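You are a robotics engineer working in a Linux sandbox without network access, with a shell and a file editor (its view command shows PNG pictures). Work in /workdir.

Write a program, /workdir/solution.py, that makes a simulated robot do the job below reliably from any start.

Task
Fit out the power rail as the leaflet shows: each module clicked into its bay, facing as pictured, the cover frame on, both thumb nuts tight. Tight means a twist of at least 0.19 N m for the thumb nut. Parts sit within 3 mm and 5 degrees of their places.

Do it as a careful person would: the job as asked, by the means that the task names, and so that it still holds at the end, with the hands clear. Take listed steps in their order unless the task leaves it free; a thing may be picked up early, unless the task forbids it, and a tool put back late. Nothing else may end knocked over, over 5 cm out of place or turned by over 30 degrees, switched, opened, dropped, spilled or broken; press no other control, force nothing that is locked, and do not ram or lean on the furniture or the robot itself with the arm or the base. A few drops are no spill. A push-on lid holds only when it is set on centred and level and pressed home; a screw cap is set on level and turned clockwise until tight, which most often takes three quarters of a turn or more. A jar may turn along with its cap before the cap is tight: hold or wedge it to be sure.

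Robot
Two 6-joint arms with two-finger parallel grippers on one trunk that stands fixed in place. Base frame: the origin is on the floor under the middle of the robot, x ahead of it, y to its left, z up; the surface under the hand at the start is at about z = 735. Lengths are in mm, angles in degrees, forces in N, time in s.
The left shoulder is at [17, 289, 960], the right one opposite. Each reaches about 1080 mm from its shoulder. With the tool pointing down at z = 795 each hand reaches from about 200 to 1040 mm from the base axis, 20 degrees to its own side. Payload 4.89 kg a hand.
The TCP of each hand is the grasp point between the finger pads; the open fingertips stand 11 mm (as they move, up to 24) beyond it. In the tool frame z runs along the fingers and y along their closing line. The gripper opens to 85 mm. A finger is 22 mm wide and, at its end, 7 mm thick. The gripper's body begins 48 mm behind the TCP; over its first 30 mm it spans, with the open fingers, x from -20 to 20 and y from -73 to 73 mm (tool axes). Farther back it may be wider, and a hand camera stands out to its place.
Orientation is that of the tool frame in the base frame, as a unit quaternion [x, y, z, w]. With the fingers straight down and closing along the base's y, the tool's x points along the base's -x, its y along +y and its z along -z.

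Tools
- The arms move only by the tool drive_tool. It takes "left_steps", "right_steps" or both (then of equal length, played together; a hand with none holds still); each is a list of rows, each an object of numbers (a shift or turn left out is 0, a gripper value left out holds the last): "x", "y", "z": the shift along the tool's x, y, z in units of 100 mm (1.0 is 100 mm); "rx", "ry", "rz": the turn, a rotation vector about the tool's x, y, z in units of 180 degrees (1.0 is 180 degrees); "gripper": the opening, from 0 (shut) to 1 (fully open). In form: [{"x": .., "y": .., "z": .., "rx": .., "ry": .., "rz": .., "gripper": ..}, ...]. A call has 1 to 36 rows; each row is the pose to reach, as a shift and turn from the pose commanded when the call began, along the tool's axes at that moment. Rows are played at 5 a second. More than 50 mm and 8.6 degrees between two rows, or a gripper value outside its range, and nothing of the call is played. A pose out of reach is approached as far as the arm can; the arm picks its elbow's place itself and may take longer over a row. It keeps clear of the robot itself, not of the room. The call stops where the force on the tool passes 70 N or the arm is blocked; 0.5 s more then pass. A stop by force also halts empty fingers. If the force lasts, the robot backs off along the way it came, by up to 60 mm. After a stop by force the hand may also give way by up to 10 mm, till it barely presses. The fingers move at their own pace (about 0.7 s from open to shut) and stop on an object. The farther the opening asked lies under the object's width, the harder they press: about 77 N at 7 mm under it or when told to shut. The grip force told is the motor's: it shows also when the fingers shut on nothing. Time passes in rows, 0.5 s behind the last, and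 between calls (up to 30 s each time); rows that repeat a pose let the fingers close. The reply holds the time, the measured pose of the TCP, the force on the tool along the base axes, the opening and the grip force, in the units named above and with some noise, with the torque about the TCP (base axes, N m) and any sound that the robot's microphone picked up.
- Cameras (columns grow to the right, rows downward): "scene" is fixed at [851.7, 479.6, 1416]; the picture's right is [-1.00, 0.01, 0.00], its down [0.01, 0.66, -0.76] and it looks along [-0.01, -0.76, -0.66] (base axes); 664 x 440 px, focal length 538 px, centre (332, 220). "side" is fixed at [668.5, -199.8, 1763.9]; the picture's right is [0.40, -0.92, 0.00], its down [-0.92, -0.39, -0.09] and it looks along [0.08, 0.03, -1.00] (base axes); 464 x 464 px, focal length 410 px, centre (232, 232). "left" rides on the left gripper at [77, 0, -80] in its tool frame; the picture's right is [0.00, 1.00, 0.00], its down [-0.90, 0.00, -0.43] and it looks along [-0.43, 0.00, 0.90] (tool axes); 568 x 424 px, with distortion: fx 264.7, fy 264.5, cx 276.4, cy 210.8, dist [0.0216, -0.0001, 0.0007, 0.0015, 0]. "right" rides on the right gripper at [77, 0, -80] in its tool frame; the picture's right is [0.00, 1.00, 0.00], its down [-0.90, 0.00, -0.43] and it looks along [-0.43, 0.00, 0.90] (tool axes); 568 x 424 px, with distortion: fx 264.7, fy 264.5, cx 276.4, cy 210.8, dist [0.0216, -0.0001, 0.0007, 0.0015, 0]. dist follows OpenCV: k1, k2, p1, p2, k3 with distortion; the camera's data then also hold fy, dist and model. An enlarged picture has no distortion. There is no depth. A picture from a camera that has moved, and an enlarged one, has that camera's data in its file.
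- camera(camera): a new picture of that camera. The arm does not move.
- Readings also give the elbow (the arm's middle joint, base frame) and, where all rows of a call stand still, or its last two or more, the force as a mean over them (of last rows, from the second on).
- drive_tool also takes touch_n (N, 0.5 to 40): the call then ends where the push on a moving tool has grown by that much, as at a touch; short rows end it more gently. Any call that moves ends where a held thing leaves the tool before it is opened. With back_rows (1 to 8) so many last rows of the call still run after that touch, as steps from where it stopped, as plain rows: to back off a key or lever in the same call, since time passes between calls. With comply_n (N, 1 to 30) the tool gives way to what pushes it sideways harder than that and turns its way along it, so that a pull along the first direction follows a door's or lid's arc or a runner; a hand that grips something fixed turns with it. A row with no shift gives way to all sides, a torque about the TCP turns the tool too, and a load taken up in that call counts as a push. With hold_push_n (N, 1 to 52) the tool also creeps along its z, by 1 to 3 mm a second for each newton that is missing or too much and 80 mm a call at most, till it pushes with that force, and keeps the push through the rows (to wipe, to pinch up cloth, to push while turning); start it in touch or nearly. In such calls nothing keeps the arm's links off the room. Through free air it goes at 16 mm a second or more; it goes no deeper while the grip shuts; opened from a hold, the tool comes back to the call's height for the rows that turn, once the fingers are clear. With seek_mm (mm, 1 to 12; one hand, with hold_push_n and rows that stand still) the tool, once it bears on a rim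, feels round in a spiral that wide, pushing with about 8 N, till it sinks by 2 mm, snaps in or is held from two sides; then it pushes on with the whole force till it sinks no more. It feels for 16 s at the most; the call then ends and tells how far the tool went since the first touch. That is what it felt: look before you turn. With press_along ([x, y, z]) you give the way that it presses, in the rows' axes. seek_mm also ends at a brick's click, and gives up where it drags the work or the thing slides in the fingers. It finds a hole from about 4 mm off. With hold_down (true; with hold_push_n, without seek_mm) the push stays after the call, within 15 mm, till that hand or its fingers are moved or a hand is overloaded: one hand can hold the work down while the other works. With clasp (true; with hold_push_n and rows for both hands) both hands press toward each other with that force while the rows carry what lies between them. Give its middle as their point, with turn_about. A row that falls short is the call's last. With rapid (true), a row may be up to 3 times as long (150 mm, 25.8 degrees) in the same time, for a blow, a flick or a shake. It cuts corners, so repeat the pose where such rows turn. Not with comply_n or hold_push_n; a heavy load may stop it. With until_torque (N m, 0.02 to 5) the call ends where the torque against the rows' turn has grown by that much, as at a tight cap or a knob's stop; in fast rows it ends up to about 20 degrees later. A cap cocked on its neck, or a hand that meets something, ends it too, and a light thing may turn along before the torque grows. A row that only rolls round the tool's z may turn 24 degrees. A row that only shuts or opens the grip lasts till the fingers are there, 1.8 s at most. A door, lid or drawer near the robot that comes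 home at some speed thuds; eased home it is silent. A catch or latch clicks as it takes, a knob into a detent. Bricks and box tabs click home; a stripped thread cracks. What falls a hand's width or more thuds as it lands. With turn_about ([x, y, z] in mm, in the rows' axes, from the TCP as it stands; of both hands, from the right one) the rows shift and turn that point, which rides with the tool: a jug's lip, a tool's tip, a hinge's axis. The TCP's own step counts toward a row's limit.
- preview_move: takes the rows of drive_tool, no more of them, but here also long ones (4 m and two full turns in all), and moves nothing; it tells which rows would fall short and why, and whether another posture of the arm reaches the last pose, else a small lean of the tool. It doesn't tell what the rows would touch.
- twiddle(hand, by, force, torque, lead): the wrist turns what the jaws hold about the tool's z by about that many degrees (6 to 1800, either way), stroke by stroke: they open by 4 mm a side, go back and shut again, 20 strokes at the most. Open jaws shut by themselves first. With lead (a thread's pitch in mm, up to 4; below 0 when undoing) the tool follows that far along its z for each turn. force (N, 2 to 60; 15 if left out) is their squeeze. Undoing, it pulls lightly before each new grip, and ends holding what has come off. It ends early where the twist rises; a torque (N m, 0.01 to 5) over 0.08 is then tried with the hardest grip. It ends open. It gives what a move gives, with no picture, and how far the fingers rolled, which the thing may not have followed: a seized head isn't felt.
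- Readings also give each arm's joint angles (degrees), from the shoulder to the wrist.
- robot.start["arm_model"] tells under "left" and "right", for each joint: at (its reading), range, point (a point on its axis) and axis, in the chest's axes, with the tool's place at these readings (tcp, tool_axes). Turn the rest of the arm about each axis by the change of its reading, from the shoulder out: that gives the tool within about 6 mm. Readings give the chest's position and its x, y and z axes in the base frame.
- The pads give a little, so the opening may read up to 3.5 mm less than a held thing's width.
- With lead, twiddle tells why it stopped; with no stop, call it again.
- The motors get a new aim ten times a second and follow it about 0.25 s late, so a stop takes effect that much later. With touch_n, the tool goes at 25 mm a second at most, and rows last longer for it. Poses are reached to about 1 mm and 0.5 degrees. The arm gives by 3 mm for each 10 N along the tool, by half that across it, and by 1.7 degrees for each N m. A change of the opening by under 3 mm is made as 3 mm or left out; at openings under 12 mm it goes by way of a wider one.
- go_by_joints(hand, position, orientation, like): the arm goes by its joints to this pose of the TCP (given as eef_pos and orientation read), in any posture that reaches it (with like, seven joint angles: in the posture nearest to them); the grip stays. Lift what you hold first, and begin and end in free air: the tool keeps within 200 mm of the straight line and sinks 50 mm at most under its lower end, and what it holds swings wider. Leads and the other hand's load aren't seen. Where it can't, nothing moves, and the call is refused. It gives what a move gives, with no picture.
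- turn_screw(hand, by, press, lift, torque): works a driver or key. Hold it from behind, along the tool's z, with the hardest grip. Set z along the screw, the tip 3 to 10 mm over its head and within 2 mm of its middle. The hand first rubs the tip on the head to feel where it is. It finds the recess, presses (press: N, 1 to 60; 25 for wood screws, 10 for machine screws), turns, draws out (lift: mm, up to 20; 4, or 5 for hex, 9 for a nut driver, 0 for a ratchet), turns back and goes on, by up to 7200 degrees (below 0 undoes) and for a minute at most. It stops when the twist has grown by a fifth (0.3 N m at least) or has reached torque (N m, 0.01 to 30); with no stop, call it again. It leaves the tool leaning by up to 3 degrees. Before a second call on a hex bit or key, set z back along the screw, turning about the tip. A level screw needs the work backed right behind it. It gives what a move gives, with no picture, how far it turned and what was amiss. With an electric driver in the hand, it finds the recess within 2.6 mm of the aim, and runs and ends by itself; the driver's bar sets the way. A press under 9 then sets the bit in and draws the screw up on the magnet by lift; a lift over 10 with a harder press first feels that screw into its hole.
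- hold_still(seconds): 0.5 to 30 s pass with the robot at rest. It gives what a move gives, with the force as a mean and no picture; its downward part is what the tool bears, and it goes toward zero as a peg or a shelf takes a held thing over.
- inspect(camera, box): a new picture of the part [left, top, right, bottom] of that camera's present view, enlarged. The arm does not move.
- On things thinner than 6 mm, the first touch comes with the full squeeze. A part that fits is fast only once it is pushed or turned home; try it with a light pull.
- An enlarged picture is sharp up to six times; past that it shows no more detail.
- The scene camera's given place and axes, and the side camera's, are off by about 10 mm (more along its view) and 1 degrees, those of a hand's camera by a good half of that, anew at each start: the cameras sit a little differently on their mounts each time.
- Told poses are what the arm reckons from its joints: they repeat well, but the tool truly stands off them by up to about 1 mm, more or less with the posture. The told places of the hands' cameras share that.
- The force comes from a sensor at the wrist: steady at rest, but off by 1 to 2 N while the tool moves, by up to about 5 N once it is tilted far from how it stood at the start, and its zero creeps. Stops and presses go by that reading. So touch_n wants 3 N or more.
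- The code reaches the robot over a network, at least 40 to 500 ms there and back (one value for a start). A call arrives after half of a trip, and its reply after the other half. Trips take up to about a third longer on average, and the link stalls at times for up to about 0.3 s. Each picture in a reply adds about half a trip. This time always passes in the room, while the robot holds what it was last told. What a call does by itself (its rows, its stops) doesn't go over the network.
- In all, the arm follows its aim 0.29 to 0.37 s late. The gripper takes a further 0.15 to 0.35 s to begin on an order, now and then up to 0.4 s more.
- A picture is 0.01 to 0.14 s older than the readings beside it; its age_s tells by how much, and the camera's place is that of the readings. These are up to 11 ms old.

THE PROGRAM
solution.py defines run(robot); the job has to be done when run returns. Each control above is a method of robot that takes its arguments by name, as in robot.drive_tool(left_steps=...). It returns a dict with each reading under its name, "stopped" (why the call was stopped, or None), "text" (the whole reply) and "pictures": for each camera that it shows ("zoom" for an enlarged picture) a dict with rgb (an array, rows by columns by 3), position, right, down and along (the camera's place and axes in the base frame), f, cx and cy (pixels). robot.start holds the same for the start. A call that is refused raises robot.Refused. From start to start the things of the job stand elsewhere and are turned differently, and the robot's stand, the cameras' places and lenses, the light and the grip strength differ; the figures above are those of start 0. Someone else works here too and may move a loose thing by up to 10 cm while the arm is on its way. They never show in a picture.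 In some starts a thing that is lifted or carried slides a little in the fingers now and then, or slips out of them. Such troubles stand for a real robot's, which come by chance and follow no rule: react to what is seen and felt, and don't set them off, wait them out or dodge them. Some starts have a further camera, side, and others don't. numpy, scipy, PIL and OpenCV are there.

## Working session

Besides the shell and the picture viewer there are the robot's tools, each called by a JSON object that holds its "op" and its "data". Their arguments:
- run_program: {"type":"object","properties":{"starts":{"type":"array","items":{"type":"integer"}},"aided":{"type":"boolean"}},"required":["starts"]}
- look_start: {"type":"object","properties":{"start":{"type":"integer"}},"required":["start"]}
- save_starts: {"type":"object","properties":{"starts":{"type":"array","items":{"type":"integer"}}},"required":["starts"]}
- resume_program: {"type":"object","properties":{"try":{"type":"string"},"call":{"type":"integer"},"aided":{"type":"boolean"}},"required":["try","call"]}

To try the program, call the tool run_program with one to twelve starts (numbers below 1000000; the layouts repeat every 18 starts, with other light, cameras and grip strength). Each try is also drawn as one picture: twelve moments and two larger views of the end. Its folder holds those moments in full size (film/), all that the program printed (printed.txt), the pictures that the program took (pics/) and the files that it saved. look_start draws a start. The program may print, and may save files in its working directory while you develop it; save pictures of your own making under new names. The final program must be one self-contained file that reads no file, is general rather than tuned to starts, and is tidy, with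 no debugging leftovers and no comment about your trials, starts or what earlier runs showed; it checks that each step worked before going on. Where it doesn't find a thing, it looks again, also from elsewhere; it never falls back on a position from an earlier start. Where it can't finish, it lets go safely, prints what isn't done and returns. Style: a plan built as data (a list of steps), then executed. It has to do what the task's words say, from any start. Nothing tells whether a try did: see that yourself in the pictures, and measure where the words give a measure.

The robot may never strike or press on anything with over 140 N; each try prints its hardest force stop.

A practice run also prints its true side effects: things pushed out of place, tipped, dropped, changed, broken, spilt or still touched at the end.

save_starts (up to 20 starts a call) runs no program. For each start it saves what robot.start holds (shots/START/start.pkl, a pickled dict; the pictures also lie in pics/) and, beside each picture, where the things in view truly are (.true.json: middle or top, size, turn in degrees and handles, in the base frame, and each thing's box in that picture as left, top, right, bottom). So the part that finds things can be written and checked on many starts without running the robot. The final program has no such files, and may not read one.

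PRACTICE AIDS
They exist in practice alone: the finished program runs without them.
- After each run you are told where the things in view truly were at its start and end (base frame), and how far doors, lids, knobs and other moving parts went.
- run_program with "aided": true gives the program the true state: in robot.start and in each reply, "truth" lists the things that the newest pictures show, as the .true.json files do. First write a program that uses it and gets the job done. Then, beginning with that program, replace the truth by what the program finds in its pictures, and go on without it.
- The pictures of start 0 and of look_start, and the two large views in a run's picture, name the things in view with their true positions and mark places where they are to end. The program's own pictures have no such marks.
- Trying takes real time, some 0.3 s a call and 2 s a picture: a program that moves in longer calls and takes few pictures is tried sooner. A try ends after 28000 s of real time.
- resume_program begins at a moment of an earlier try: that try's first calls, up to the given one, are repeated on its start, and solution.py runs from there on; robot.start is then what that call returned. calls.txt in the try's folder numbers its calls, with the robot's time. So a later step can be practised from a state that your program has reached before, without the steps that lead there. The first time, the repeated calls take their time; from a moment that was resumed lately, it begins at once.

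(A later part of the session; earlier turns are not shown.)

```bash
cd /workdir && cat src/a_geom.py src/b_shapes.py
```

```text
"""Fit out the power rail: six modules, the cover frame and two thumb nuts.

The hand cameras find every part by matching its edges to a model.  Grasps and paths are chosen with a model of
the arms and the desk, and each step is checked by sight and by feel before the next one begins.
Lengths are in mm, angles in degrees, poses are 4 x 4 matrices in the base frame.
"""
import contextlib
import functools
import itertools
import math
from collections import Counter, namedtuple
from operator import itemgetter

import cv2
import numpy as np
from numpy.linalg import inv, norm
from scipy.optimize import least_squares
from scipy.spatial.transform import Rotation

TABLE = 735.0
BOARD = TABLE + 8
UP = np.array([0.0, 0.0, 1.0])
first, second = itemgetter(0), itemgetter(1)


class Retry(Exception):
    """An attempt has failed, but the step may be tried again."""


# ---------------------------------------------------------------- geometry

def pose(x=0.0, y=0.0, z=0.0, rx=0.0, ry=0.0, rz=0.0):
    """A pose from a shift and a rotation vector."""
    matrix = np.eye(4)
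    matrix[:3, :3] = cv2.Rodrigues(np.radians([rx, ry, rz], dtype=float))[0]
    matrix[:3, 3] = x, y, z
    return matrix


def from_axes(x, z, origin):
    matrix = np.eye(4)
    matrix[:3] = np.column_stack([x, np.cross(z, x), z, origin])
    return matrix


def shifted(place, by):
    """The pose moved along the base axes."""
    return pose(*by) @ place


def turn_of(place):
    """The rotation vector of a pose."""
    return np.degrees(Rotation.from_matrix(place[:3, :3]).as_rotvec())


def yaw_of(place):
    return np.degrees(np.arctan2(place[1, 0], place[0, 0]))


def apart(a, b):
    """Distance and angle between two poses."""
    return norm(a[:3, 3] - b[:3, 3]), norm(turn_of(inv(a) @ b))


def between(a, b, share):
    """The pose that share of the way from one to another."""
    step = inv(a) @ b
    return a @ pose(*step[:3, 3] * share, *turn_of(step) * share)


def levelled(place):
    """The pose tipped about its origin till the steepest of its axes is plumb."""
    steepest = place[:3, abs(place[2, :3]).argmax()]
    axis = np.cross(steepest * np.sign(steepest[2]), UP)
    tipped = pose(0, 0, 0, *unit(axis) * np.degrees(np.arcsin(min(1, norm(axis))))) @ place
    tipped[:3, 3] = place[:3, 3]
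    return tipped


def carry(place, points):
    """Points given in a pose's axes, in the axes that the pose is given in."""
    return np.asarray(points, float) @ place[:3, :3].T + place[:3, 3]


def unit(vectors):
    return vectors / (norm(vectors, axis=-1, keepdims=True) + 1e-12)


def box(x, y, z):
    """A box as the map of the cube [-1, 1]^3 onto it; each argument is a range or half a centred one."""
    low, high = np.array([sorted(r) if np.ndim(r) else (-r, r) for r in (x, y, z)], float).T
    matrix = np.diag([*(high - low) / 2, 1.0])
    matrix[:3, 3] = (high + low) / 2
    return matrix


def grown(boxes, by):
    """The boxes with each face moved outward."""
    boxes = np.array(boxes).reshape(-1, 4, 4)
    boxes[:, :3, :3] *= 1 + by / norm(boxes[:, :3, :3], axis=1, keepdims=True)
    return boxes


def lowest(boxes):
    return (boxes[:, 2, 3] - abs(boxes[:, 2, :3]).sum(1)).min()


def clearance(ours, theirs, enough=25.0):
    """The least gap between two sets of boxes, by their separating axes; no more than `enough`."""
    half = norm(theirs[:, :3, :3], axis=1)
    offset = ours[:, None, :3, 3] - theirs[None, :, :3, 3]
    local = np.einsum("nmi,mij->nmj", offset, theirs[:, :3, :3] / half[:, None])
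    rough = norm(np.maximum(abs(local) - half, 0), axis=2) - norm(ours[:, :3, :3], axis=(1, 2))[:, None]
    i, j = np.nonzero(rough < enough)
    if not len(i):
        return enough
    a, b = ours[i, :3, :3].swapaxes(1, 2), theirs[j, :3, :3].swapaxes(1, 2)
    axes = unit(np.concatenate([a, b, np.cross(a[:, :, None], b[:, None]).reshape(-1, 9, 3) + 1e-6], axis=1))
    reach = abs(axes @ np.concatenate([a, b], axis=1).swapaxes(1, 2)).sum(2)
    return min(enough, (abs(axes @ offset[i, j, :, None])[..., 0] - reach).max(1).min())


def hidden(points, eye, boxes):
    """Which of the points lie behind one of the boxes, seen from the eye."""
    into = inv(boxes)
    start = into[:, :3, :3] @ eye + into[:, :3, 3]
    ray = np.einsum("mij,nj->nmi", into[:, :3, :3], points - eye) + 1e-12
    near, far = (-1 - start) / ray, (1 - start) / ray
    enter, leave = np.minimum(near, far).max(2), np.maximum(near, far).min(2)
    return ((enter < leave) & (leave > 0) & (enter < 1)).any(1)


# ---------------------------------------------------------------- models of the things

def edge(a, b, faces=(UP, UP), contour=False, radius=0.0, shade=0, spacing=5.0):
    """Points along an edge: each has its place, the edge's way, the two faces' normals and the edge's kind.

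    A contour edge lies between faces of one colour, so it shows only where one of them is turned away.  A rounded
    one is given by its axis and its radius.  Shade tells whether it is lighter (1) or darker (-1) to its left."""
    a, b = np.array(a, float), np.array(b, float)
    count = max(1, round(norm(b - a) / spacing))
    rest = [unit(b - a), *faces, (contour, radius, shade)]
    return np.array([[a + (b - a) * (i + 1) / (count + 1), *rest] for i in range(count)], float)


def rim(corners, z, face=UP, outward=1, **how):
    """The edges of a level polygon whose corners run anticlockwise."""
    corners = np.column_stack([corners, [z] * len(corners)])
    sides = zip(corners, np.roll(corners, -1, axis=0))
    return np.concatenate([edge(a, b, (face, outward * unit(np.cross(b - a, UP))), **how) for a, b in sides])


def prism(corners, low, high, outward=1, **how):
    """All edges of an upright prism, or with outward = -1 of such a hole."""
    corners = np.array(corners, float)
    ways = unit(np.roll(corners, -1, axis=0) - corners)
    normals = outward * np.column_stack([ways[:, 1], -ways[:, 0], 0 * ways[:, 0]])
    upright = dict(how, contour=how.get("contour") or len(corners) > 4)
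    posts = [edge([*c, low], [*c, high], (normals[i - 1], normals[i]), **upright) for i, c in enumerate(corners)]
    return np.concatenate([rim(corners, high, UP, outward, **how), rim(corners, low, -UP, outward, **how), *posts])


def oblong(length, width, x=0.0, y=0.0):
    return np.array([(-1, -1), (1, -1), (1, 1), (-1, 1)]) * (length / 2, width / 2) + (x, y)


def disc(radius, x=0.0, y=0.0, sides=32):
    turns = np.arange(sides) * 2 * np.pi / sides
    return radius * np.column_stack([np.cos(turns), np.sin(turns)]) + (x, y)


def placed(place, edges):
    moved = edges.copy()
    moved[:, :4] = edges[:, :4] @ place[:3, :3].T
    moved[:, 0] += place[:3, 3]
    return moved


def fingertip(opening):
    """How far the fingertips stand beyond the TCP."""
    return np.interp(opening, (26, 44, 60, 85), (24, 22, 19, 11))


def pinch(places, width, bites):
    """Grasps round the y axes of the places, from all sides.

    A bite tells how far the fingertips go past the place, how far they stand to one side, and what that costs."""
    return [Grasp(place @ pose(ry=turn) @ pose(x=aside, z=deep - fingertip(width)), width, cost)
            for place in places for turn in np.arange(0, 360, 7.5) for deep, aside, cost in bites]


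def either_way(*places):
    return [place @ pose(rz=turn) for place in places for turn in (0, 180)]


Grasp = namedtuple("Grasp", "pose width cost")


class Shape:
    """A thing's model about its middle: solid boxes, visible edges, the outline of its top face and that face's
    height, and the ways to grasp it."""

    def __init__(self, solids, edges, outline, top, grasps=()):
        self.solids = np.reshape(solids, (-1, 4, 4))
        self.edges, self.outline, self.top = np.concatenate(edges), np.concatenate(outline), top
        self.grasps = grasps


BAYS = 48.0 * (np.arange(6) - 2.5)
STUDS = (-160.0, 160.0)
PITCH = 1.0
RED_MARK = [(x, -29, z) for x in (-167, -162, -157) for z in (0, 4, 8)]
SHALLOW = ((3, 0, 0.5), (3, 5, 1), (3, -5, 1))
MODULE_BITES = ((8, 0, 0), (-3, 0, 0.2), (-7, 0, 1.5))
MODULE_GRASPS = (pinch(either_way(pose(), pose(rz=90)), 44, MODULE_BITES)
                 + pinch(either_way(pose(rx=90), pose(rx=-90)), 38, MODULE_BITES)
                 + pinch(either_way(pose(rz=45), pose(rz=135)), 61, ((8, 0, 3),)))


def module_shape(shade=0, *prints):
    body = prism(oblong(40.9, 40.9), -17.45, 17.45, contour=True, radius=1.5, spacing=3)
    marks = [rim(corners, 19, outward=0, shade=shade, spacing=3) for corners in prints]
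    return Shape([box(22, 22, 19)], [body, *marks], [rim(oblong(43.4, 43.4), 0, spacing=2)], 19, MODULE_GRASPS)


BLOCK = module_shape()
STRIPED = module_shape(1, oblong(26.6, 3.35, y=-17.8))
OUTLET = module_shape(-1, disc(3.25, y=-8.55, sides=12), *(oblong(2.3, 7.9, x, 5.85) for x in (-6.35, 6.35)))
NUT = Shape([pose(rz=turn) @ box(12.5, 5.2, (-3, 8)) for turn in range(0, 180, 45)] + [box(5.6, 5.6, (-8, -3))],
            [prism(disc(12.35), -3, 8, spacing=3, contour=True), prism(disc(8, sides=20), -8, -3, contour=True),
             rim(disc(3.2, sides=12), 8, outward=0), rim(disc(3.2, sides=12), -8, -UP, outward=0)],
            [rim(disc(12.35), 0)], 8,
            pinch([pose(z=2.5, rz=turn) for turn in range(0, 360, 30)], 25,
                  ((6.5, 0, 0), *SHALLOW, (1.7, 2, 1.5), (1.7, -2, 1.5))))
FRAME = Shape([box(176, (s * 23.5, s * 29), 7) for s in (-1, 1)] + [box((s * 143.5, s * 176), 29, 7) for s in (-1, 1)],
              [prism(oblong(352, 58), -7, 7, contour=True), prism(oblong(287, 47), -7, 7, -1, contour=True)]
              + [rim(disc(3.75, x, sides=12), z, z / 7 * UP, outward=0) for x in STUDS for z in (-7, 7)],
              [rim(oblong(352, 58), 0), rim(oblong(287, 47), 0)], 7,
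              pinch([turn @ pose(x=-75) for turn in either_way(pose())], 58, ((4.5, 0, 0),))
              + pinch(either_way(*(pose(x, y, rz=90) for x in (-159.75, 159.75) for y in (-5, 0, 5))), 32.5,
                      ((3, 0, 1), (0.5, 0, 1.2), (-2, 0, 1.5), (-4.5, 0, 2.5))))
RAIL = Shape([box(180, 42, (-16, -8)), box(176, 29, (-8, -4))]
             + [box(176, (s * 22.6, s * 29), (-4, 16)) for s in (-1, 1)]
             + [box((s * 142.6, s * 176), 29, (-4, 16)) for s in (-1, 1)]
             + [box((x + 22.6, x + 25.4), 29, (-4, 16)) for x in BAYS[:-1]]
             + [box((x - 3, x + 3), 3, (16, 42)) for x in STUDS],
             [prism(oblong(360, 84), -16, -8, contour=True), rim(oblong(352, 58), 16)]
             + [rim(oblong(45.1, 45.1, x), 16) for x in BAYS] + [rim(oblong(30, 12, x), -3.5, shade=-1) for x in BAYS],
             [rim(oblong(352, 58), 0, spacing=12)] + [rim(oblong(45.1, 45.1, x), 0) for x in BAYS], 16,
             pinch(either_way(pose(z=4)), 58, ((8, 0, 0), *SHALLOW))
             + pinch(either_way(pose(z=8, rz=90)), 3, ((4, 0, 4),)))
MAT = Shape([box(170, 260, 4)], [prism(oblong(340, 520), -4, 4, contour=True, spacing=10)],
            [rim(oblong(340, 520), 0, spacing=10)], 4)
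SHAPES = dict(white=OUTLET, red=STRIPED, blue=STRIPED, yellow=STRIPED, green=STRIPED,
              nut=NUT, frame=FRAME, rail=RAIL, mat=MAT)

# A part's place on the rail, and in how many turns it fits there.  The heights count from that place: where the part
# first meets a rim, where it is past all rims, and where it may be let go.  The force takes it past a rim.
Seat = namedtuple("Seat", "kind pose turns rim past home force")
SEATS = ([Seat(kind, pose(x, 0, 15), 1, 22, 16, 2.5, 20)
          for kind, x in zip(("red", "white", "white", "blue", "yellow", "green"), BAYS)]
         + [Seat("frame", pose(z=23), 2, 26, 2.2, 17, 12)]
         + [Seat("nut", pose(x, 0, 38), 12, 12, 8, 9, 9) for x in STUDS])


@functools.lru_cache(maxsize=None)
def assembly(count):
    """The shape of the rail with so many parts fitted to it.  The nuts' height varies, so their edges don't count."""
    parts = [(RAIL, np.eye(4)), *((SHAPES[seat.kind], seat.pose) for seat in SEATS[:count])]
    return Shape(np.concatenate([place @ shape.solids for shape, place in parts]),
                 [placed(place, shape.edges) for shape, place in parts if shape is not NUT], [RAIL.outline], RAIL.top)


def on_board(place):
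    """The rail's pose set level on the board."""
    return pose(*place[:2, 3], BOARD + 16, rz=yaw_of(place))


# The desk's axes: x runs from its front edge to the leaflet, y from the side wall to the neighbouring kit.
DESK_EDGES = [edge((*a, z), (*b, z), spacing=spacing) for a, b, z, spacing in (
    ((0, 40), (0, 1000), TABLE, 10), ((40, 0), (600, 0), TABLE, 10),
    ((0, 33), (31, 33), TABLE, 3), ((31, 0), (31, 33), TABLE, 3),
    ((157, 715), (490, 715), TABLE + 4, 10), ((157, 715), (157, 1100), TABLE + 4, 10))]
DESK = Shape([], DESK_EDGES, [*DESK_EDGES, placed(pose(327, 430), MAT.outline)], TABLE)
FURNITURE = np.array([
    box((0, 800), (0, 1700), (TABLE - 60, TABLE)),                       # desk top
    box((0, 800), (-200, 1), (0, 2000)),                                 # side wall
    box((-1200, 37), (-200, 39), (0, 2000)),                             # corner post and partition
    pose(x=495, z=TABLE, ry=36) @ box((0, 150), (190, 1400), (0, 335)),  # leaflets
    box((140, 600), (716, 1700), (TABLE, TABLE + 36)),                   # the kit, rising to the left
    box((140, 245), (730, 1700), (TABLE, TABLE + 51)),
    box((140, 600), (800, 1700), (TABLE, TABLE + 67)),
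    box((380, 600), (910, 1700), (TABLE, TABLE + 195))])
WORK_AREA = ((0, 500), (0, 860))
CRUISE = TABLE + 78
CLUTTER = box(*WORK_AREA, (TABLE, CRUISE - 8))
```

```bash
cd /workdir && cat src/e_cell.py src/g_plan.py
```

```text
# ---------------------------------------------------------------- the work cell

class Thing:
    def __init__(self, kind, place):
        self.kind, self.shape, self.place = kind, SHAPES[kind], place

    @property
    def solids(self):
        return self.place @ self.shape.solids

    @property
    def middle(self):
        return self.place[:3, 3]


class Cell:
    """What is known of the desk and the things on it, and how the arms get about among them."""

    def __init__(self, robot):
        self.link = Link(robot)
        self.hands = [Hand(name, self.link) for name in ("right", "left")]
        self.main = self.hands[0]
        self.desk = self.mat = self.rail = None
        self.loose = []
        self.fitted = []
        self.rail_home = None
        self.headings = itertools.cycle((0, -90, 90, 160, -40))

    def other(self, hand):
        return self.hands[hand is self.hands[0]]

    def things(self):
        """Everything that lies on the desk, with the fitted parts where the rail now has them."""
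        for thing, seat in zip(self.fitted, SEATS):
            thing.place = self.rail.place @ seat.pose
        held = [hand.held for hand in self.hands]
        return [thing for thing in (self.mat, *self.loose, *self.built()) if thing and thing not in held]

    def built(self):
        """The rail and the parts fitted to it."""
        return [self.rail, *self.fitted]

    def screens(self, *without):
        """The solids of the things that may stand in the way of a look."""
        solids = [thing.solids for thing in self.things() if thing not in (self.mat, *without)]
        return np.concatenate([np.empty((0, 4, 4)), *solids])

    def obstacles(self, *without):
        return np.concatenate([self.desk @ FURNITURE, self.screens(*without), *([self.mat.solids] if self.mat else [])])

    def room(self, hand):
        """All that a hand must keep clear of."""
        other = self.other(hand)
        return np.concatenate([self.obstacles(), other.boxes(other.joints, other.width)])

    def route(self, hand, goal, opening):
        """Joint angles along a way to the goal that stays over everything on the desk; None if there is none."""
        room = np.array([*self.room(hand), self.desk @ CLUTTER])
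        load = bulk(hand.held.shape, hand.hold) if hand.held else None

        def gap(joints):
            return clearance(hand.boxes(joints, opening, load), room)

        start = hand.joints
        margin = min(12, gap(start) - 1.5, gap(goal) - 1.5)
        detours = [[]] + [[np.array([swing, 30, 90, 120, 90, end[5]]) for end in (start, goal)] for swing in (12, 30)]
        for detour, lift in itertools.product(detours, (0, 2, 4, 7, 11, 16)):
            corners = np.array([start, *detour, goal])
            lengths = np.r_[0, np.cumsum(abs(np.diff(corners, axis=0)) @ (1, 1, 0.5, 0.3, 0.3, 0.2) + 0.1)]
            marks = np.linspace(0, lengths[-1], int(lengths[-1]) + 12)
            path = np.column_stack([np.interp(marks, lengths, column) for column in corners.T])
            path -= np.outer(lift * np.sin(marks / lengths[-1] * np.pi).clip(0) ** 0.7, (0, 1, 0, 1, 0, 0))
            if all(gap(joints) > margin for joints in path[1:-1]):
                return path
        return None

    def travel(self, hand, goal, opening=None):
        """Bring the tool to a pose above the things on the desk."""
        joints = hand.solve(goal)
        path = None if joints is None else self.route(hand, joints, max(hand.width, round(opening or 0)))
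        if path is None:
            raise Retry(f"there is no free way for the {hand.name} hand")
        hand.follow(hand.evenly(path, (38, 7.5))[1:], opening)

    def skim(self, hand, goal):
        """Carry the held part toward a pose of the tool, low over what lies on the way; tells whether it could.

        There is just the room left under the part for it to fall clear of the fingers."""
        room, tip = self.room(hand), hand.tip
        margin = min(3, clearance(hand.boxes(hand.joints, hand.width), room) - 1.5)

        def least_height(tool):
            for height in tool[2, 3] - lowest(tool @ tip) + np.arange(TABLE + 18, CRUISE + 18, 4):
                raised = shifted(tool, (height - tool[2, 3]) * UP)
                joints = hand.solve(raised)
                if (joints is not None and clearance(shifted(raised, -8 * UP) @ tip, room) > 9
                        and clearance(hand.boxes(joints, hand.width), room) > margin):
                    return height
            return math.inf

        poses = hand.evenly(np.linspace(hand.joints, hand.solve(goal), 40), (16, 6))
        rows = np.arange(len(poses))
        heights = (list(map(least_height, poses)) - 24 * (abs(rows - rows[:, None]) - 1).clip(0)).max(1)
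        if heights.max() == math.inf:
            return False
        poses = [shifted(tool, (height - tool[2, 3]) * UP) for tool, height in zip(poses, heights)]
        hand.straight(poses[0], pace=12)
        hand.follow(poses[1:])
        return True

    def park(self, hand):
        for x, y in ((420, 330), (360, 260), (330, 160)):
            goal = pose(x, -hand.side * y, 1060) @ DOWN
            if clearance(hand.boxes(hand.solve(goal), 85), self.obstacles()) > 15:
                return None if apart(hand.tool, goal)[0] < 20 else self.travel(hand, goal, 85)
        raise Retry(f"there is no room to park the {hand.name} hand")

    def take_over(self, hand):
        """Make room for one hand by parking the other."""
        self.park(self.other(hand))

    def aim(self, hand, point, distance, heading=None, slant=25.0):
        """Bring the camera to look at a point, if it can from about that distance, heading and slant."""
        room = np.array([*self.obstacles(), self.desk @ CLUTTER])
        radial = math.degrees(math.atan2(*(point - hand.base)[1::-1]))
        leans = [(0, 0)] + [(radial + by, lean) for by in (0, -45, -90, 45, 180) for lean in (12, 24, 36)]
        choices = []
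        for yaw, (toward, lean), far in itertools.product(range(0, 360, 20), leans, (1, 1.3, 1.7)):
            camera = pose(rz=toward) @ pose(ry=-lean) @ pose(rz=yaw - toward) @ DOWN @ hand.mount
            sight = camera[:3, 2]
            camera[:3, 3] = point - far * distance * sight
            tool = camera @ inv(hand.mount)
            joints = hand.solve(tool)
            if joints is not None:
                cost = abs(math.degrees(math.acos(min(1, -sight[2]))) - slant) / 6 + lean / 15 + 5 * (far - 1)
                cost += strain(joints) + abs(joints - hand.joints).max() / 90
                if heading is not None:
                    cost += abs((math.degrees(math.atan2(sight[1], sight[0])) - heading + 180) % 360 - 180) / 8
                choices.append((cost, joints, tool))
        for _, joints, tool in sorted(choices, key=first):
            if clearance(hand.boxes(joints, 85), room) > 14 and self.route(hand, joints, 85) is not None:
                return self.travel(hand, tool, None if hand.held else 85)
        raise Retry(f"the {hand.name} camera can't be brought to look at {np.round(point)}")

    def nearest(self, thing):
        """The hand that has the best view of a thing."""
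        return min((hand for hand in self.hands if hand.calibrated),
                   key=lambda hand: max(900, norm(thing.middle - hand.base)) - 80 * (hand is self.main))

    def at(self, x, y, z=TABLE):
        return carry(self.desk, (x, y, z))


def strain(joints):
    """A cost for postures near the ends of the arm's reach."""
    return max(0.0, 32 - joints[2]) / 8 + max(0.0, abs(joints[5]) - 150) / 20


# ---------------------------------------------------------------- choosing grasps and places

PLAY = 12
Leg = namedtuple("Leg", "cost hand grasp goal")


def hover(shape, place, grasp):
    """Where the tool waits over a grasp.  The rail is never lifted that high, so only the fingers count for it."""
    load = () if shape is RAIL else bulk(shape, inv(grasp.pose))
    return above(place @ grasp.pose, np.array([*finger_boxes(round(grasp.width)), *load]))


def effort(hand, shape, place, grasp, room):
    """What it costs to come down to a grasp and to leave again; infinite if the arm can't or would touch something."""
    tool = place @ grasp.pose
    if tool[2, 2] > -0.45 or abs(tool[2, 1]) > 0.36 or hand.solve(tool) is None:
        return math.inf
    top = hover(shape, place, grasp)
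    path = [hand.solve(between(tool, top, share)) for share in (0, 0.3, 0.65, 1)]
    if any(joints is None for joints in path):
        return math.inf
    width = round(grasp.width)
    gap = clearance(hand.boxes(path[0], width), room, 5)
    room = np.concatenate([room, place @ shape.solids])
    for joints in path:
        if gap < 1.3:
            break
        gap = clearance(hand.boxes(joints, width + PLAY), room, gap)
    lean = math.degrees(math.acos(min(1, -tool[2, 2])))
    return math.inf if gap < 1.3 else grasp.cost + max(map(strain, path)) + lean / 20 + (5 - gap) / 10


def best_leg(cell, thing, goals):
    """The cheapest way to take a thing as it lies and put it at one of the goals, given as (cost, pose)."""
    room = cell.obstacles(thing) if thing is not cell.rail else cell.obstacles(*cell.built())
    picks = [Leg(effort(hand, thing.shape, thing.place, grasp, room) + 1.5 * (hand is not cell.main), hand, grasp, None)
             for hand in cell.hands if hand.calibrated for grasp in thing.shape.grasps]
    picks.sort(key=first)
    best = Leg(math.inf, None, None, None)
    for cost, goal in sorted(goals, key=first):
        for pick in itertools.takewhile(lambda pick: cost + pick.cost < best.cost, picks):
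            total = cost + pick.cost + effort(pick.hand, thing.shape, goal, pick.grasp, room)
            if total < best.cost:
                best = Leg(total, pick.hand, pick.grasp, goal)
    return best


def footprint(shape, place, margin):
    """An upright box round a thing that lies flat."""
    length, width = (abs(shape.solids[:, :2, :]).sum(2).max(0) + margin)
    return np.array([pose(*place[:2, 3], rz=yaw_of(place)) @ box(length, width, (TABLE + 1, CRUISE))])


def support(cell, shape, place):
    """The height of the desk or the board under a thing, if it would lie wholly on one of them."""
    def corners(axes):
        return carry(inv(axes) @ footprint(shape, place, 8)[0], np.column_stack([oblong(2, 2), [0] * 4]))[:, :2]

    if (abs(corners(cell.mat.place)) < (170, 260)).all():
        return BOARD
    if (corners(cell.desk) > 12).all() and clearance(footprint(shape, place, 12), cell.mat.solids) > 0:
        return TABLE
    return None


def in_the_way(cell, zone, but):
    return [thing for thing in cell.loose if thing is not but and clearance(zone, thing.solids, 1) < 0]


def is_handy(cell, place):
    """Whether the main hand can stand plumb over a place with ease."""
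    joints = cell.main.solve(pose(*place[:2, 3], BOARD + 30, rz=90) @ DOWN)
    return (joints is not None and 40 < joints[2] < 110
            and clearance(cell.main.boxes(joints, 60), cell.desk @ FURNITURE[1:4]) > 15)


def free_places(cell, thing, keep_clear):
    """Places within easy reach to set a part down, as (cost, pose); best of all upright."""
    fixed = np.array([*cell.desk @ FURNITURE[1:], *cell.screens(*cell.loose), *keep_clear])
    spots = []
    for x, y in itertools.product(range(50, 400, 12), range(150, 700, 20)):
        place = cell.desk @ pose(x, y, rz=90)
        zone = footprint(thing.shape, place, 22)
        if clearance(zone, fixed, 1) > 0 and is_handy(cell, place):
            place[2, 3] = support(cell, thing.shape, place) or 0
            if place[2, 3]:
                crowding = 5 * len(in_the_way(cell, zone, thing))
                brink = max(0, 120 - x) / 60
                spots.append((crowding + brink + norm(place[:3, 3] - thing.middle) / 200, place))
    chosen = []
    for cost, place in sorted(spots, key=first):
        if len(chosen) < 10 and all(apart(place, other)[0] > 45 for _, other in chosen):
            chosen.append((cost, place))
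    if thing.kind == "frame":
        stances = [(0, turn) for turn in either_way(pose())]
    else:
        sides = ((9, 90), (12, 105)) if thing.kind == "nut" else ((9, 90),)  # a nut tips over onto its rim from 105
        faces = [(0, pose()), (30, pose(rx=180))]
        faces += [(cost, pose(ry=tilt) @ pose(rz=spin)) for cost, tilt in sides for spin in (0, 90, 180, 270)]
        stances = [(cost + (turn % 90) / 200, pose(rz=turn) @ face)
                   for cost, face in faces for turn in range(0, 360, 30)]
    return [(cost + extra, place @ shifted(stance, -lowest(stance @ thing.shape.solids) * UP))
            for cost, place in chosen for extra, stance in stances]


def swept(start, end):
    """The room that the rail needs on its way from one place to another."""
    return np.concatenate([footprint(RAIL, between(start, end, share), margin)
                           for share, margin in ((0.2, 6), (0.6, 8), (1, 16))])


def stud_strain(cell, place):
    """What it costs the main hand to stand plumb over both studs of a rail at that place."""
    postures = [cell.main.solve(pose(*carry(place, (stud, 0, 90))) @ DOWN) for stud in STUDS]
    return math.inf if any(joints is None for joints in postures) else sum(map(strain, postures))


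def working_place(cell):
    """The place for the rail near its own from which the main hand can work on all of it."""
    choices = []
    for x, y, turn in itertools.product(range(-110, 1, 5), range(-60, 61, 15), range(-12, 13, 3)):
        place = shifted(cell.rail.place @ pose(rz=turn), cell.desk[:3, :3] @ (x, y, 0))
        cost = stud_strain(cell, place)
        if cost < 1.25 and support(cell, RAIL, place) == BOARD:
            crowd = in_the_way(cell, swept(cell.rail.place, place), None)
            cost += math.hypot(x, y) / 25 + abs(turn) / 10
            choices.append((cost + sum(12 if thing.kind == "frame" else 1.5 for thing in crowd), place))
    if not choices:
        raise Retry("the rail can't be brought within reach")
    return min(choices, key=first)[1]
```

```bash
cd /workdir && cat src/h_job.py
```

```text
# ---------------------------------------------------------------- handling

STROKE = 270  # how far the wrist turns a nut at a time
TIGHT = 0.34  # N m: safely over the 0.19 that is asked


def take(cell, thing, hand, grasp):
    """Grip a thing, after a last look at it from above."""
    cell.take_over(hand)
    cell.travel(hand, hover(thing.shape, thing.place, grasp), grasp.width + PLAY)
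    track(cell, hand.look(), thing)
    hand.straight(hover(thing.shape, thing.place, grasp))
    if hand.straight(thing.place @ grasp.pose, touch_n=10)["stopped"]:
        raise Retry(f"the fingers met something on their way down to the {thing.kind} part")
    hand.settle(thing.place @ grasp.pose)
    if abs(hand.grip(0) - grasp.width) > 3.5:
        raise Retry(f"the fingers didn't close on the {thing.kind} part")
    hand.held, hand.hold, hand.span = thing, inv(grasp.pose), grasp.width


def release(hand):
    thing, hand.held = hand.held, None
    thing.place = hand.tool @ hand.hold
    hand.grip(hand.span + PLAY)
    hand.rise()


def check_hold(hand):
    """See whether the held part has slid down between the fingers, or the long frame has swung; gives the picture."""
    tool, view = hand.tool, hand.look()
    place, up = tool @ hand.hold, along_pads(tool)
    pads = from_axes(np.cross(tool[:3, 1], up), up, (tool @ PADS)[:3, 3])
    swings = (0, 2, -2, 4, -4, 6, -6) if hand.held.kind == "frame" else (0,)
    guesses = [pads @ pose(z=-slide, ry=swing) @ inv(pads) @ place for swing in swings for slide in (0, 4, 8, 12)]
    seen, share = best_fit([view], hand.held.shape, guesses, (0.3, 0.1, 2, 0.1, 0.3, 0.1), 2.5, (), pads, start=0.1)
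    if share < 0.35 or not hand.is_gripping():
        raise Retry(f"the {hand.held.kind} part isn't in the fingers as it should be")
    if share > 0.6 and apart(seen, place)[0] > 2:
        hand.hold = inv(tool) @ seen
    return view


def over(hand, place):
    """Where the tool waits with the held part over a place."""
    return hover(hand.held.shape, place, Grasp(inv(hand.hold), hand.span, 0))


def bring(cell, hand, place):
    """Carry the held part to over a place.  A nut is kept low, as it would bounce and roll away after a fall."""
    if hand.held.kind != "nut" or not cell.skim(hand, over(hand, place)):
        hand.rise()
        check_hold(hand)
        cell.travel(hand, over(hand, place))


def set_down(cell, hand, place):
    bring(cell, hand, place)
    check_hold(hand)
    hand.straight(shifted(place, -7 * UP) @ inv(hand.hold), pace=4, touch_n=4)
    if (hand.tool @ hand.hold)[2, 3] > place[2, 3] + 13:
        raise Retry(f"something is under the {hand.held.kind} part")
    release(hand)


def set_aside(cell, thing, keep_clear=(), depth=0):
    """Move a part to a free place, first moving others that hem it in or lie there."""
    leg = best_leg(cell, thing, free_places(cell, thing, keep_clear))
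    if leg.hand:
        zone = footprint(thing.shape, leg.goal, 20)
        crowd = in_the_way(cell, zone, thing)
    else:
        zone = footprint(thing.shape, thing.place, 70)
        crowd = sorted(in_the_way(cell, zone, thing), key=lambda other: norm(other.middle - thing.middle))
    if leg.hand and not crowd:
        take(cell, thing, leg.hand, leg.grasp)
        set_down(cell, leg.hand, leg.goal)
    elif crowd and depth < 2:
        examine(cell, crowd[0])
        set_aside(cell, crowd[0], [*keep_clear, *zone], depth + 1)
    else:
        raise Retry(f"the {thing.kind} part can't be taken where it lies")


def fetch(cell, seat):
    """Bring a part over its seat, by way of a free place if one grip won't do.

    Gives the hand that holds it, and its pose in the rail's axes once it is in."""
    if stud_strain(cell, cell.rail.place) > 2.5:
        draw_rail_near(cell)
    goals = [(0, cell.rail.place @ seat.pose @ pose(rz=360 * i / seat.turns)) for i in range(seat.turns)]
    parts = [thing for thing in cell.loose if thing.kind == seat.kind]
    if not parts:
        raise Retry(f"no {seat.kind} part is in sight")
    thing = min(parts, key=lambda part: apart(part.place, goals[0][1])[0])
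    for tolerated in (3, 5, 7, 9, 12, 12):
        if examine(cell, thing):
            leg = best_leg(cell, thing, goals)
            if leg.cost < tolerated:
                take(cell, thing, leg.hand, leg.grasp)
                bring(cell, leg.hand, leg.goal)
                return leg.hand, inv(cell.rail.place) @ leg.goal
        set_aside(cell, thing)
    raise Retry(f"no grip on the {seat.kind} part suits its seat")


def work_down(hand, seat, goal, reach):
    """Press a part down, and feel round for the opening as long as that gets it deeper; gives the height left."""
    hand.press(seat.force)
    height, before = hand.tool[2, 3] - goal[2, 3], math.inf
    while seat.past < height < before - 2:
        hand.press(seat.force, seek_mm=reach)
        height, before = hand.tool[2, 3] - goal[2, 3], height
    return height


def lower_in(cell, seat):
    """Fetch a part and lower it past its seat's rim; gives the hand."""
    hand, seated = fetch(cell, seat)
    for reach in (2.5, 3.5, 5):
        track(cell, check_hold(hand), cell.rail)
        place = cell.rail.place @ seated
        goal = place @ inv(hand.hold)
        close = shifted(goal, (seat.rim + 5) * UP)
        hand.straight(shifted(goal, (CRUISE + 2 - lowest(place @ hand.held.shape.solids)) * UP))
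        if not hand.straight(close, touch_n=6)["stopped"]:
            hand.settle(close, 0.15)
            hand.straight(shifted(goal, -1.5 * UP), pace=2.5, touch_n=4)
        if work_down(hand, seat, goal, reach) < max(seat.past, seat.home):
            return hand
        hand.rise()
    raise Retry(f"the {seat.kind} part won't go into its place")


def leave_in_seat(cell, hand, look):
    """Let go of a part in its seat, and see that it sits there."""
    thing, number = hand.held, len(cell.fitted)
    release(hand)
    cell.loose.remove(thing)
    note_next_seat(cell, [look()])
    if len(cell.fitted) == number:
        raise Retry(f"the {thing.kind} part isn't seen down in its place")


def press_frame_end(cell, seat, stud):
    """Press on the frame with a finger to each side of a stud, till that end is felt to lie on the rail."""
    hand, opening = cell.main, 32
    top = cell.rail.place @ seat.pose @ pose(stud, 0, FRAME.top + fingertip(opening)) @ DOWN
    goals = [goal for goal in either_way(top) if hand.solve(goal) is not None]
    if not goals:
        raise Retry("the stud is out of reach")
    goal = min(goals, key=lambda goal: abs(hand.solve(goal)[5]))
    close = shifted(goal, (seat.rim + 8) * UP)
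    cell.take_over(hand)
    cell.travel(hand, close, opening)
    for reach in (2.5, 3.5, 5):
        hand.straight(shifted(goal, -3 * UP), pace=4, touch_n=4)
        height = work_down(hand, seat, goal, reach)
        hand.straight(close)
        if height < -2 * seat.past:
            cell.fitted.pop()
            raise Retry("the frame isn't felt on the rail")
        if height < seat.past:
            return
    raise Retry("the frame is caught on a stud")


def screw_down(cell, number):
    """Run a nut down its stud, stroke by stroke, and tighten it."""
    hand, head = cell.main, 25

    def at_stroke_start():
        middle = carry(cell.rail.place @ SEATS[number].pose, (0, 0, fingertip(head) - 0.5))
        joints = hand.solve(pose(*middle) @ DOWN)
        if joints is None:
            raise Retry("the stud is out of reach")
        return hand.links([*joints[:5], -hand.side * STROKE / 2])[-1]

    def see_nut():
        view = hand.look()
        track(cell, view, cell.rail)
        seen = sighting(cell, [view], number)
        if seen is None:
            cell.fitted.pop()
            raise Retry("the nut isn't seen on its stud")
        return seen

    def feel_middle():
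        """The fingers draw the tool to the nut's middle along their closing line."""
        across, off = hand.tool[:2, 1], (hand.tool - at_stroke_start())[:2, 3]
        cell.rail.place = shifted(cell.rail.place, (*across * (across @ off), 0))

    def go_back():
        hand.grip(head + PLAY)
        hand.roll(-STROKE / 2 - hand.side * hand.joints[5], 22)
        hand.settle(at_stroke_start())

    cell.take_over(hand)
    cell.travel(hand, shifted(at_stroke_start(), 25 * UP), head + PLAY)
    seen = see_nut()
    cell.rail.place = cell.rail.place @ pose(*seen[:2, 3])
    hand.straight(shifted(at_stroke_start(), 25 * UP))
    if hand.straight(at_stroke_start(), touch_n=8)["stopped"]:
        raise Retry("the fingers met something on their way down to the nut")
    hand.settle(at_stroke_start())
    for _ in range(16):
        hand.grip(head - 1.5)
        feel_middle()
        stop = hand.roll(STROKE, 11, PITCH, until_torque=0.1)["stopped"]
        if not stop:
            feel_middle()
        go_back()
        if "torque" in str(stop):
            if tighten(hand):
                break
            go_back()
    else:
        raise Retry("the nut turns without getting tight")
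    hand.grip(head + PLAY)
    hand.rise()
    if see_nut()[2, 3] > 3:
        raise Retry("the nut is tight but not down on the frame")


def tighten(hand):
    """Turn a nut on in small steps with the hardest grip; tells whether its twist came up to the mark."""
    slack = hand.read("moment")[2]
    hand.grip(0)
    for _ in range(25):
        hand.roll(3, 3)
        if hand.read("moment")[2] - slack > TIGHT:
            return True
    return False


def move_rail(cell, goals):
    """Lift the rail just off the board and put it down at the best of the goals."""
    lane = swept(cell.rail.place, goals[0][1])
    for thing in in_the_way(cell, lane, None):
        examine(cell, thing)
        set_aside(cell, thing, lane)
    leg = best_leg(cell, cell.rail, goals)
    if not leg.hand:
        raise Retry("the rail can't be gripped")
    hand, goal = leg.hand, leg.goal @ leg.grasp.pose
    take(cell, cell.rail, hand, leg.grasp)
    lifted = shifted(hand.tool, 3 * UP)
    hand.straight(shifted(lifted, 5 * UP), pace=3)
    hand.settle(lifted, 1)
    if hand.straight(shifted(goal, 3 * UP), pace=4, touch_n=20)["stopped"]:
        raise Retry("the rail met something on its way")
    hand.straight(shifted(goal, -7 * UP), pace=2, touch_n=14)
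    release(hand)
    cell.rail.place = on_board(cell.rail.place)
    look_at_rail(cell)


def let_go(cell, hand):
    """Leave a hand empty and over everything, with what it held put down."""
    if hand.held in cell.loose and hand.is_gripping():
        with contextlib.suppress(Retry):
            hand.rise()
            grasp, room = Grasp(inv(hand.hold), hand.span, 0), cell.obstacles()
            for _, place in sorted(free_places(cell, hand.held, ()), key=first):
                if effort(hand, hand.held.shape, place, grasp, room) < math.inf:
                    cell.travel(hand, over(hand, place))
                    break
    if hand.held in cell.loose and not hand.is_gripping():
        hand.held = None
    if hand.held:
        hand.straight(shifted(hand.tool, (TABLE - 5 - lowest(hand.load)) * UP), pace=4, touch_n=5)
        release(hand)
    elif hand.read("grip_force") > 5:
        hand.grip(hand.width + PLAY)
    hand.rise()


# ---------------------------------------------------------------- the steps

def get_bearings(cell):
    find_desk(cell)
    cell.take_over(cell.main)
    find_rail(cell)
    views = calibrate(cell, cell.main)
    face_rail(cell, views + survey(cell))
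    cell.rail_home = cell.rail.place
    with contextlib.suppress(Retry):
        spare = cell.other(cell.main)
        cell.take_over(spare)
        calibrate(cell, spare)


def draw_rail_near(cell):
    place = working_place(cell)
    if max(apart(place, cell.rail.place)) > 1:
        move_rail(cell, [(0, place)])


def fit_module(cell, number):
    if len(cell.fitted) == number:
        clicks = cell.link.clicks
        hand = lower_in(cell, SEATS[number])
        hand.press(52)
        if cell.link.clicks == clicks:
            release(hand)
            raise Retry("no click was heard")
        leave_in_seat(cell, hand, hand.look)


def fit_frame(cell, number):
    if len(cell.fitted) == number:
        leave_in_seat(cell, lower_in(cell, SEATS[number]), lambda: look_at_rail(cell))
    for stud in STUDS:
        press_frame_end(cell, SEATS[number], stud)


def fit_nut(cell, number):
    if len(cell.fitted) == number:
        hand = lower_in(cell, SEATS[number])
        leave_in_seat(cell, hand, hand.look)
    screw_down(cell, number)


def put_rail_back(cell):
    distance, angle = apart(cell.rail.place, cell.rail_home)
    if distance > 6 or angle > 3:
        move_rail(cell, [(12 * share, between(cell.rail_home, cell.rail.place, share)) for share in (0, 0.2, 0.4, 0.6)])


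def stand_clear(cell):
    for hand in cell.hands:
        cell.park(hand)


PLAN = [
    ("find the rail and the parts", get_bearings),
    ("bring the rail within reach", draw_rail_near),
    ("click in the red switch module", fit_module, 0),
    ("click in the first white outlet module", fit_module, 1),
    ("click in the second white outlet module", fit_module, 2),
    ("click in the blue charger module", fit_module, 3),
    ("click in the yellow network module", fit_module, 4),
    ("click in the green video module", fit_module, 5),
    ("put on the cover frame", fit_frame, 6),
    ("tighten the first thumb nut", fit_nut, 7),
    ("tighten the second thumb nut", fit_nut, 8),
    ("put the rail back", put_rail_back),
    ("take the hands away", stand_clear),
]


def attempt(cell, name, step, *arguments):
    """Do one step; after a mishap let go, look over the desk and try again.  Tells whether it was done."""
    for tries in range(8):
        try:
            if tries:
                for hand in cell.hands:
                    let_go(cell, hand)
                if cell.rail_home is not None:
                    survey(cell)
            step(cell, *arguments)
            return True
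        except Retry as mishap:
            print(f"{name}: {mishap}")
    return False


def run(robot):
    cell = Cell(robot)
    for done, step in enumerate(PLAN):
        if not attempt(cell, *step):
            for hand in cell.hands:
                with contextlib.suppress(Retry):
                    let_go(cell, hand)
            print("Not done:", "; ".join(map(first, PLAN[done:])))
            return
    print("The power rail is fitted out.")
```

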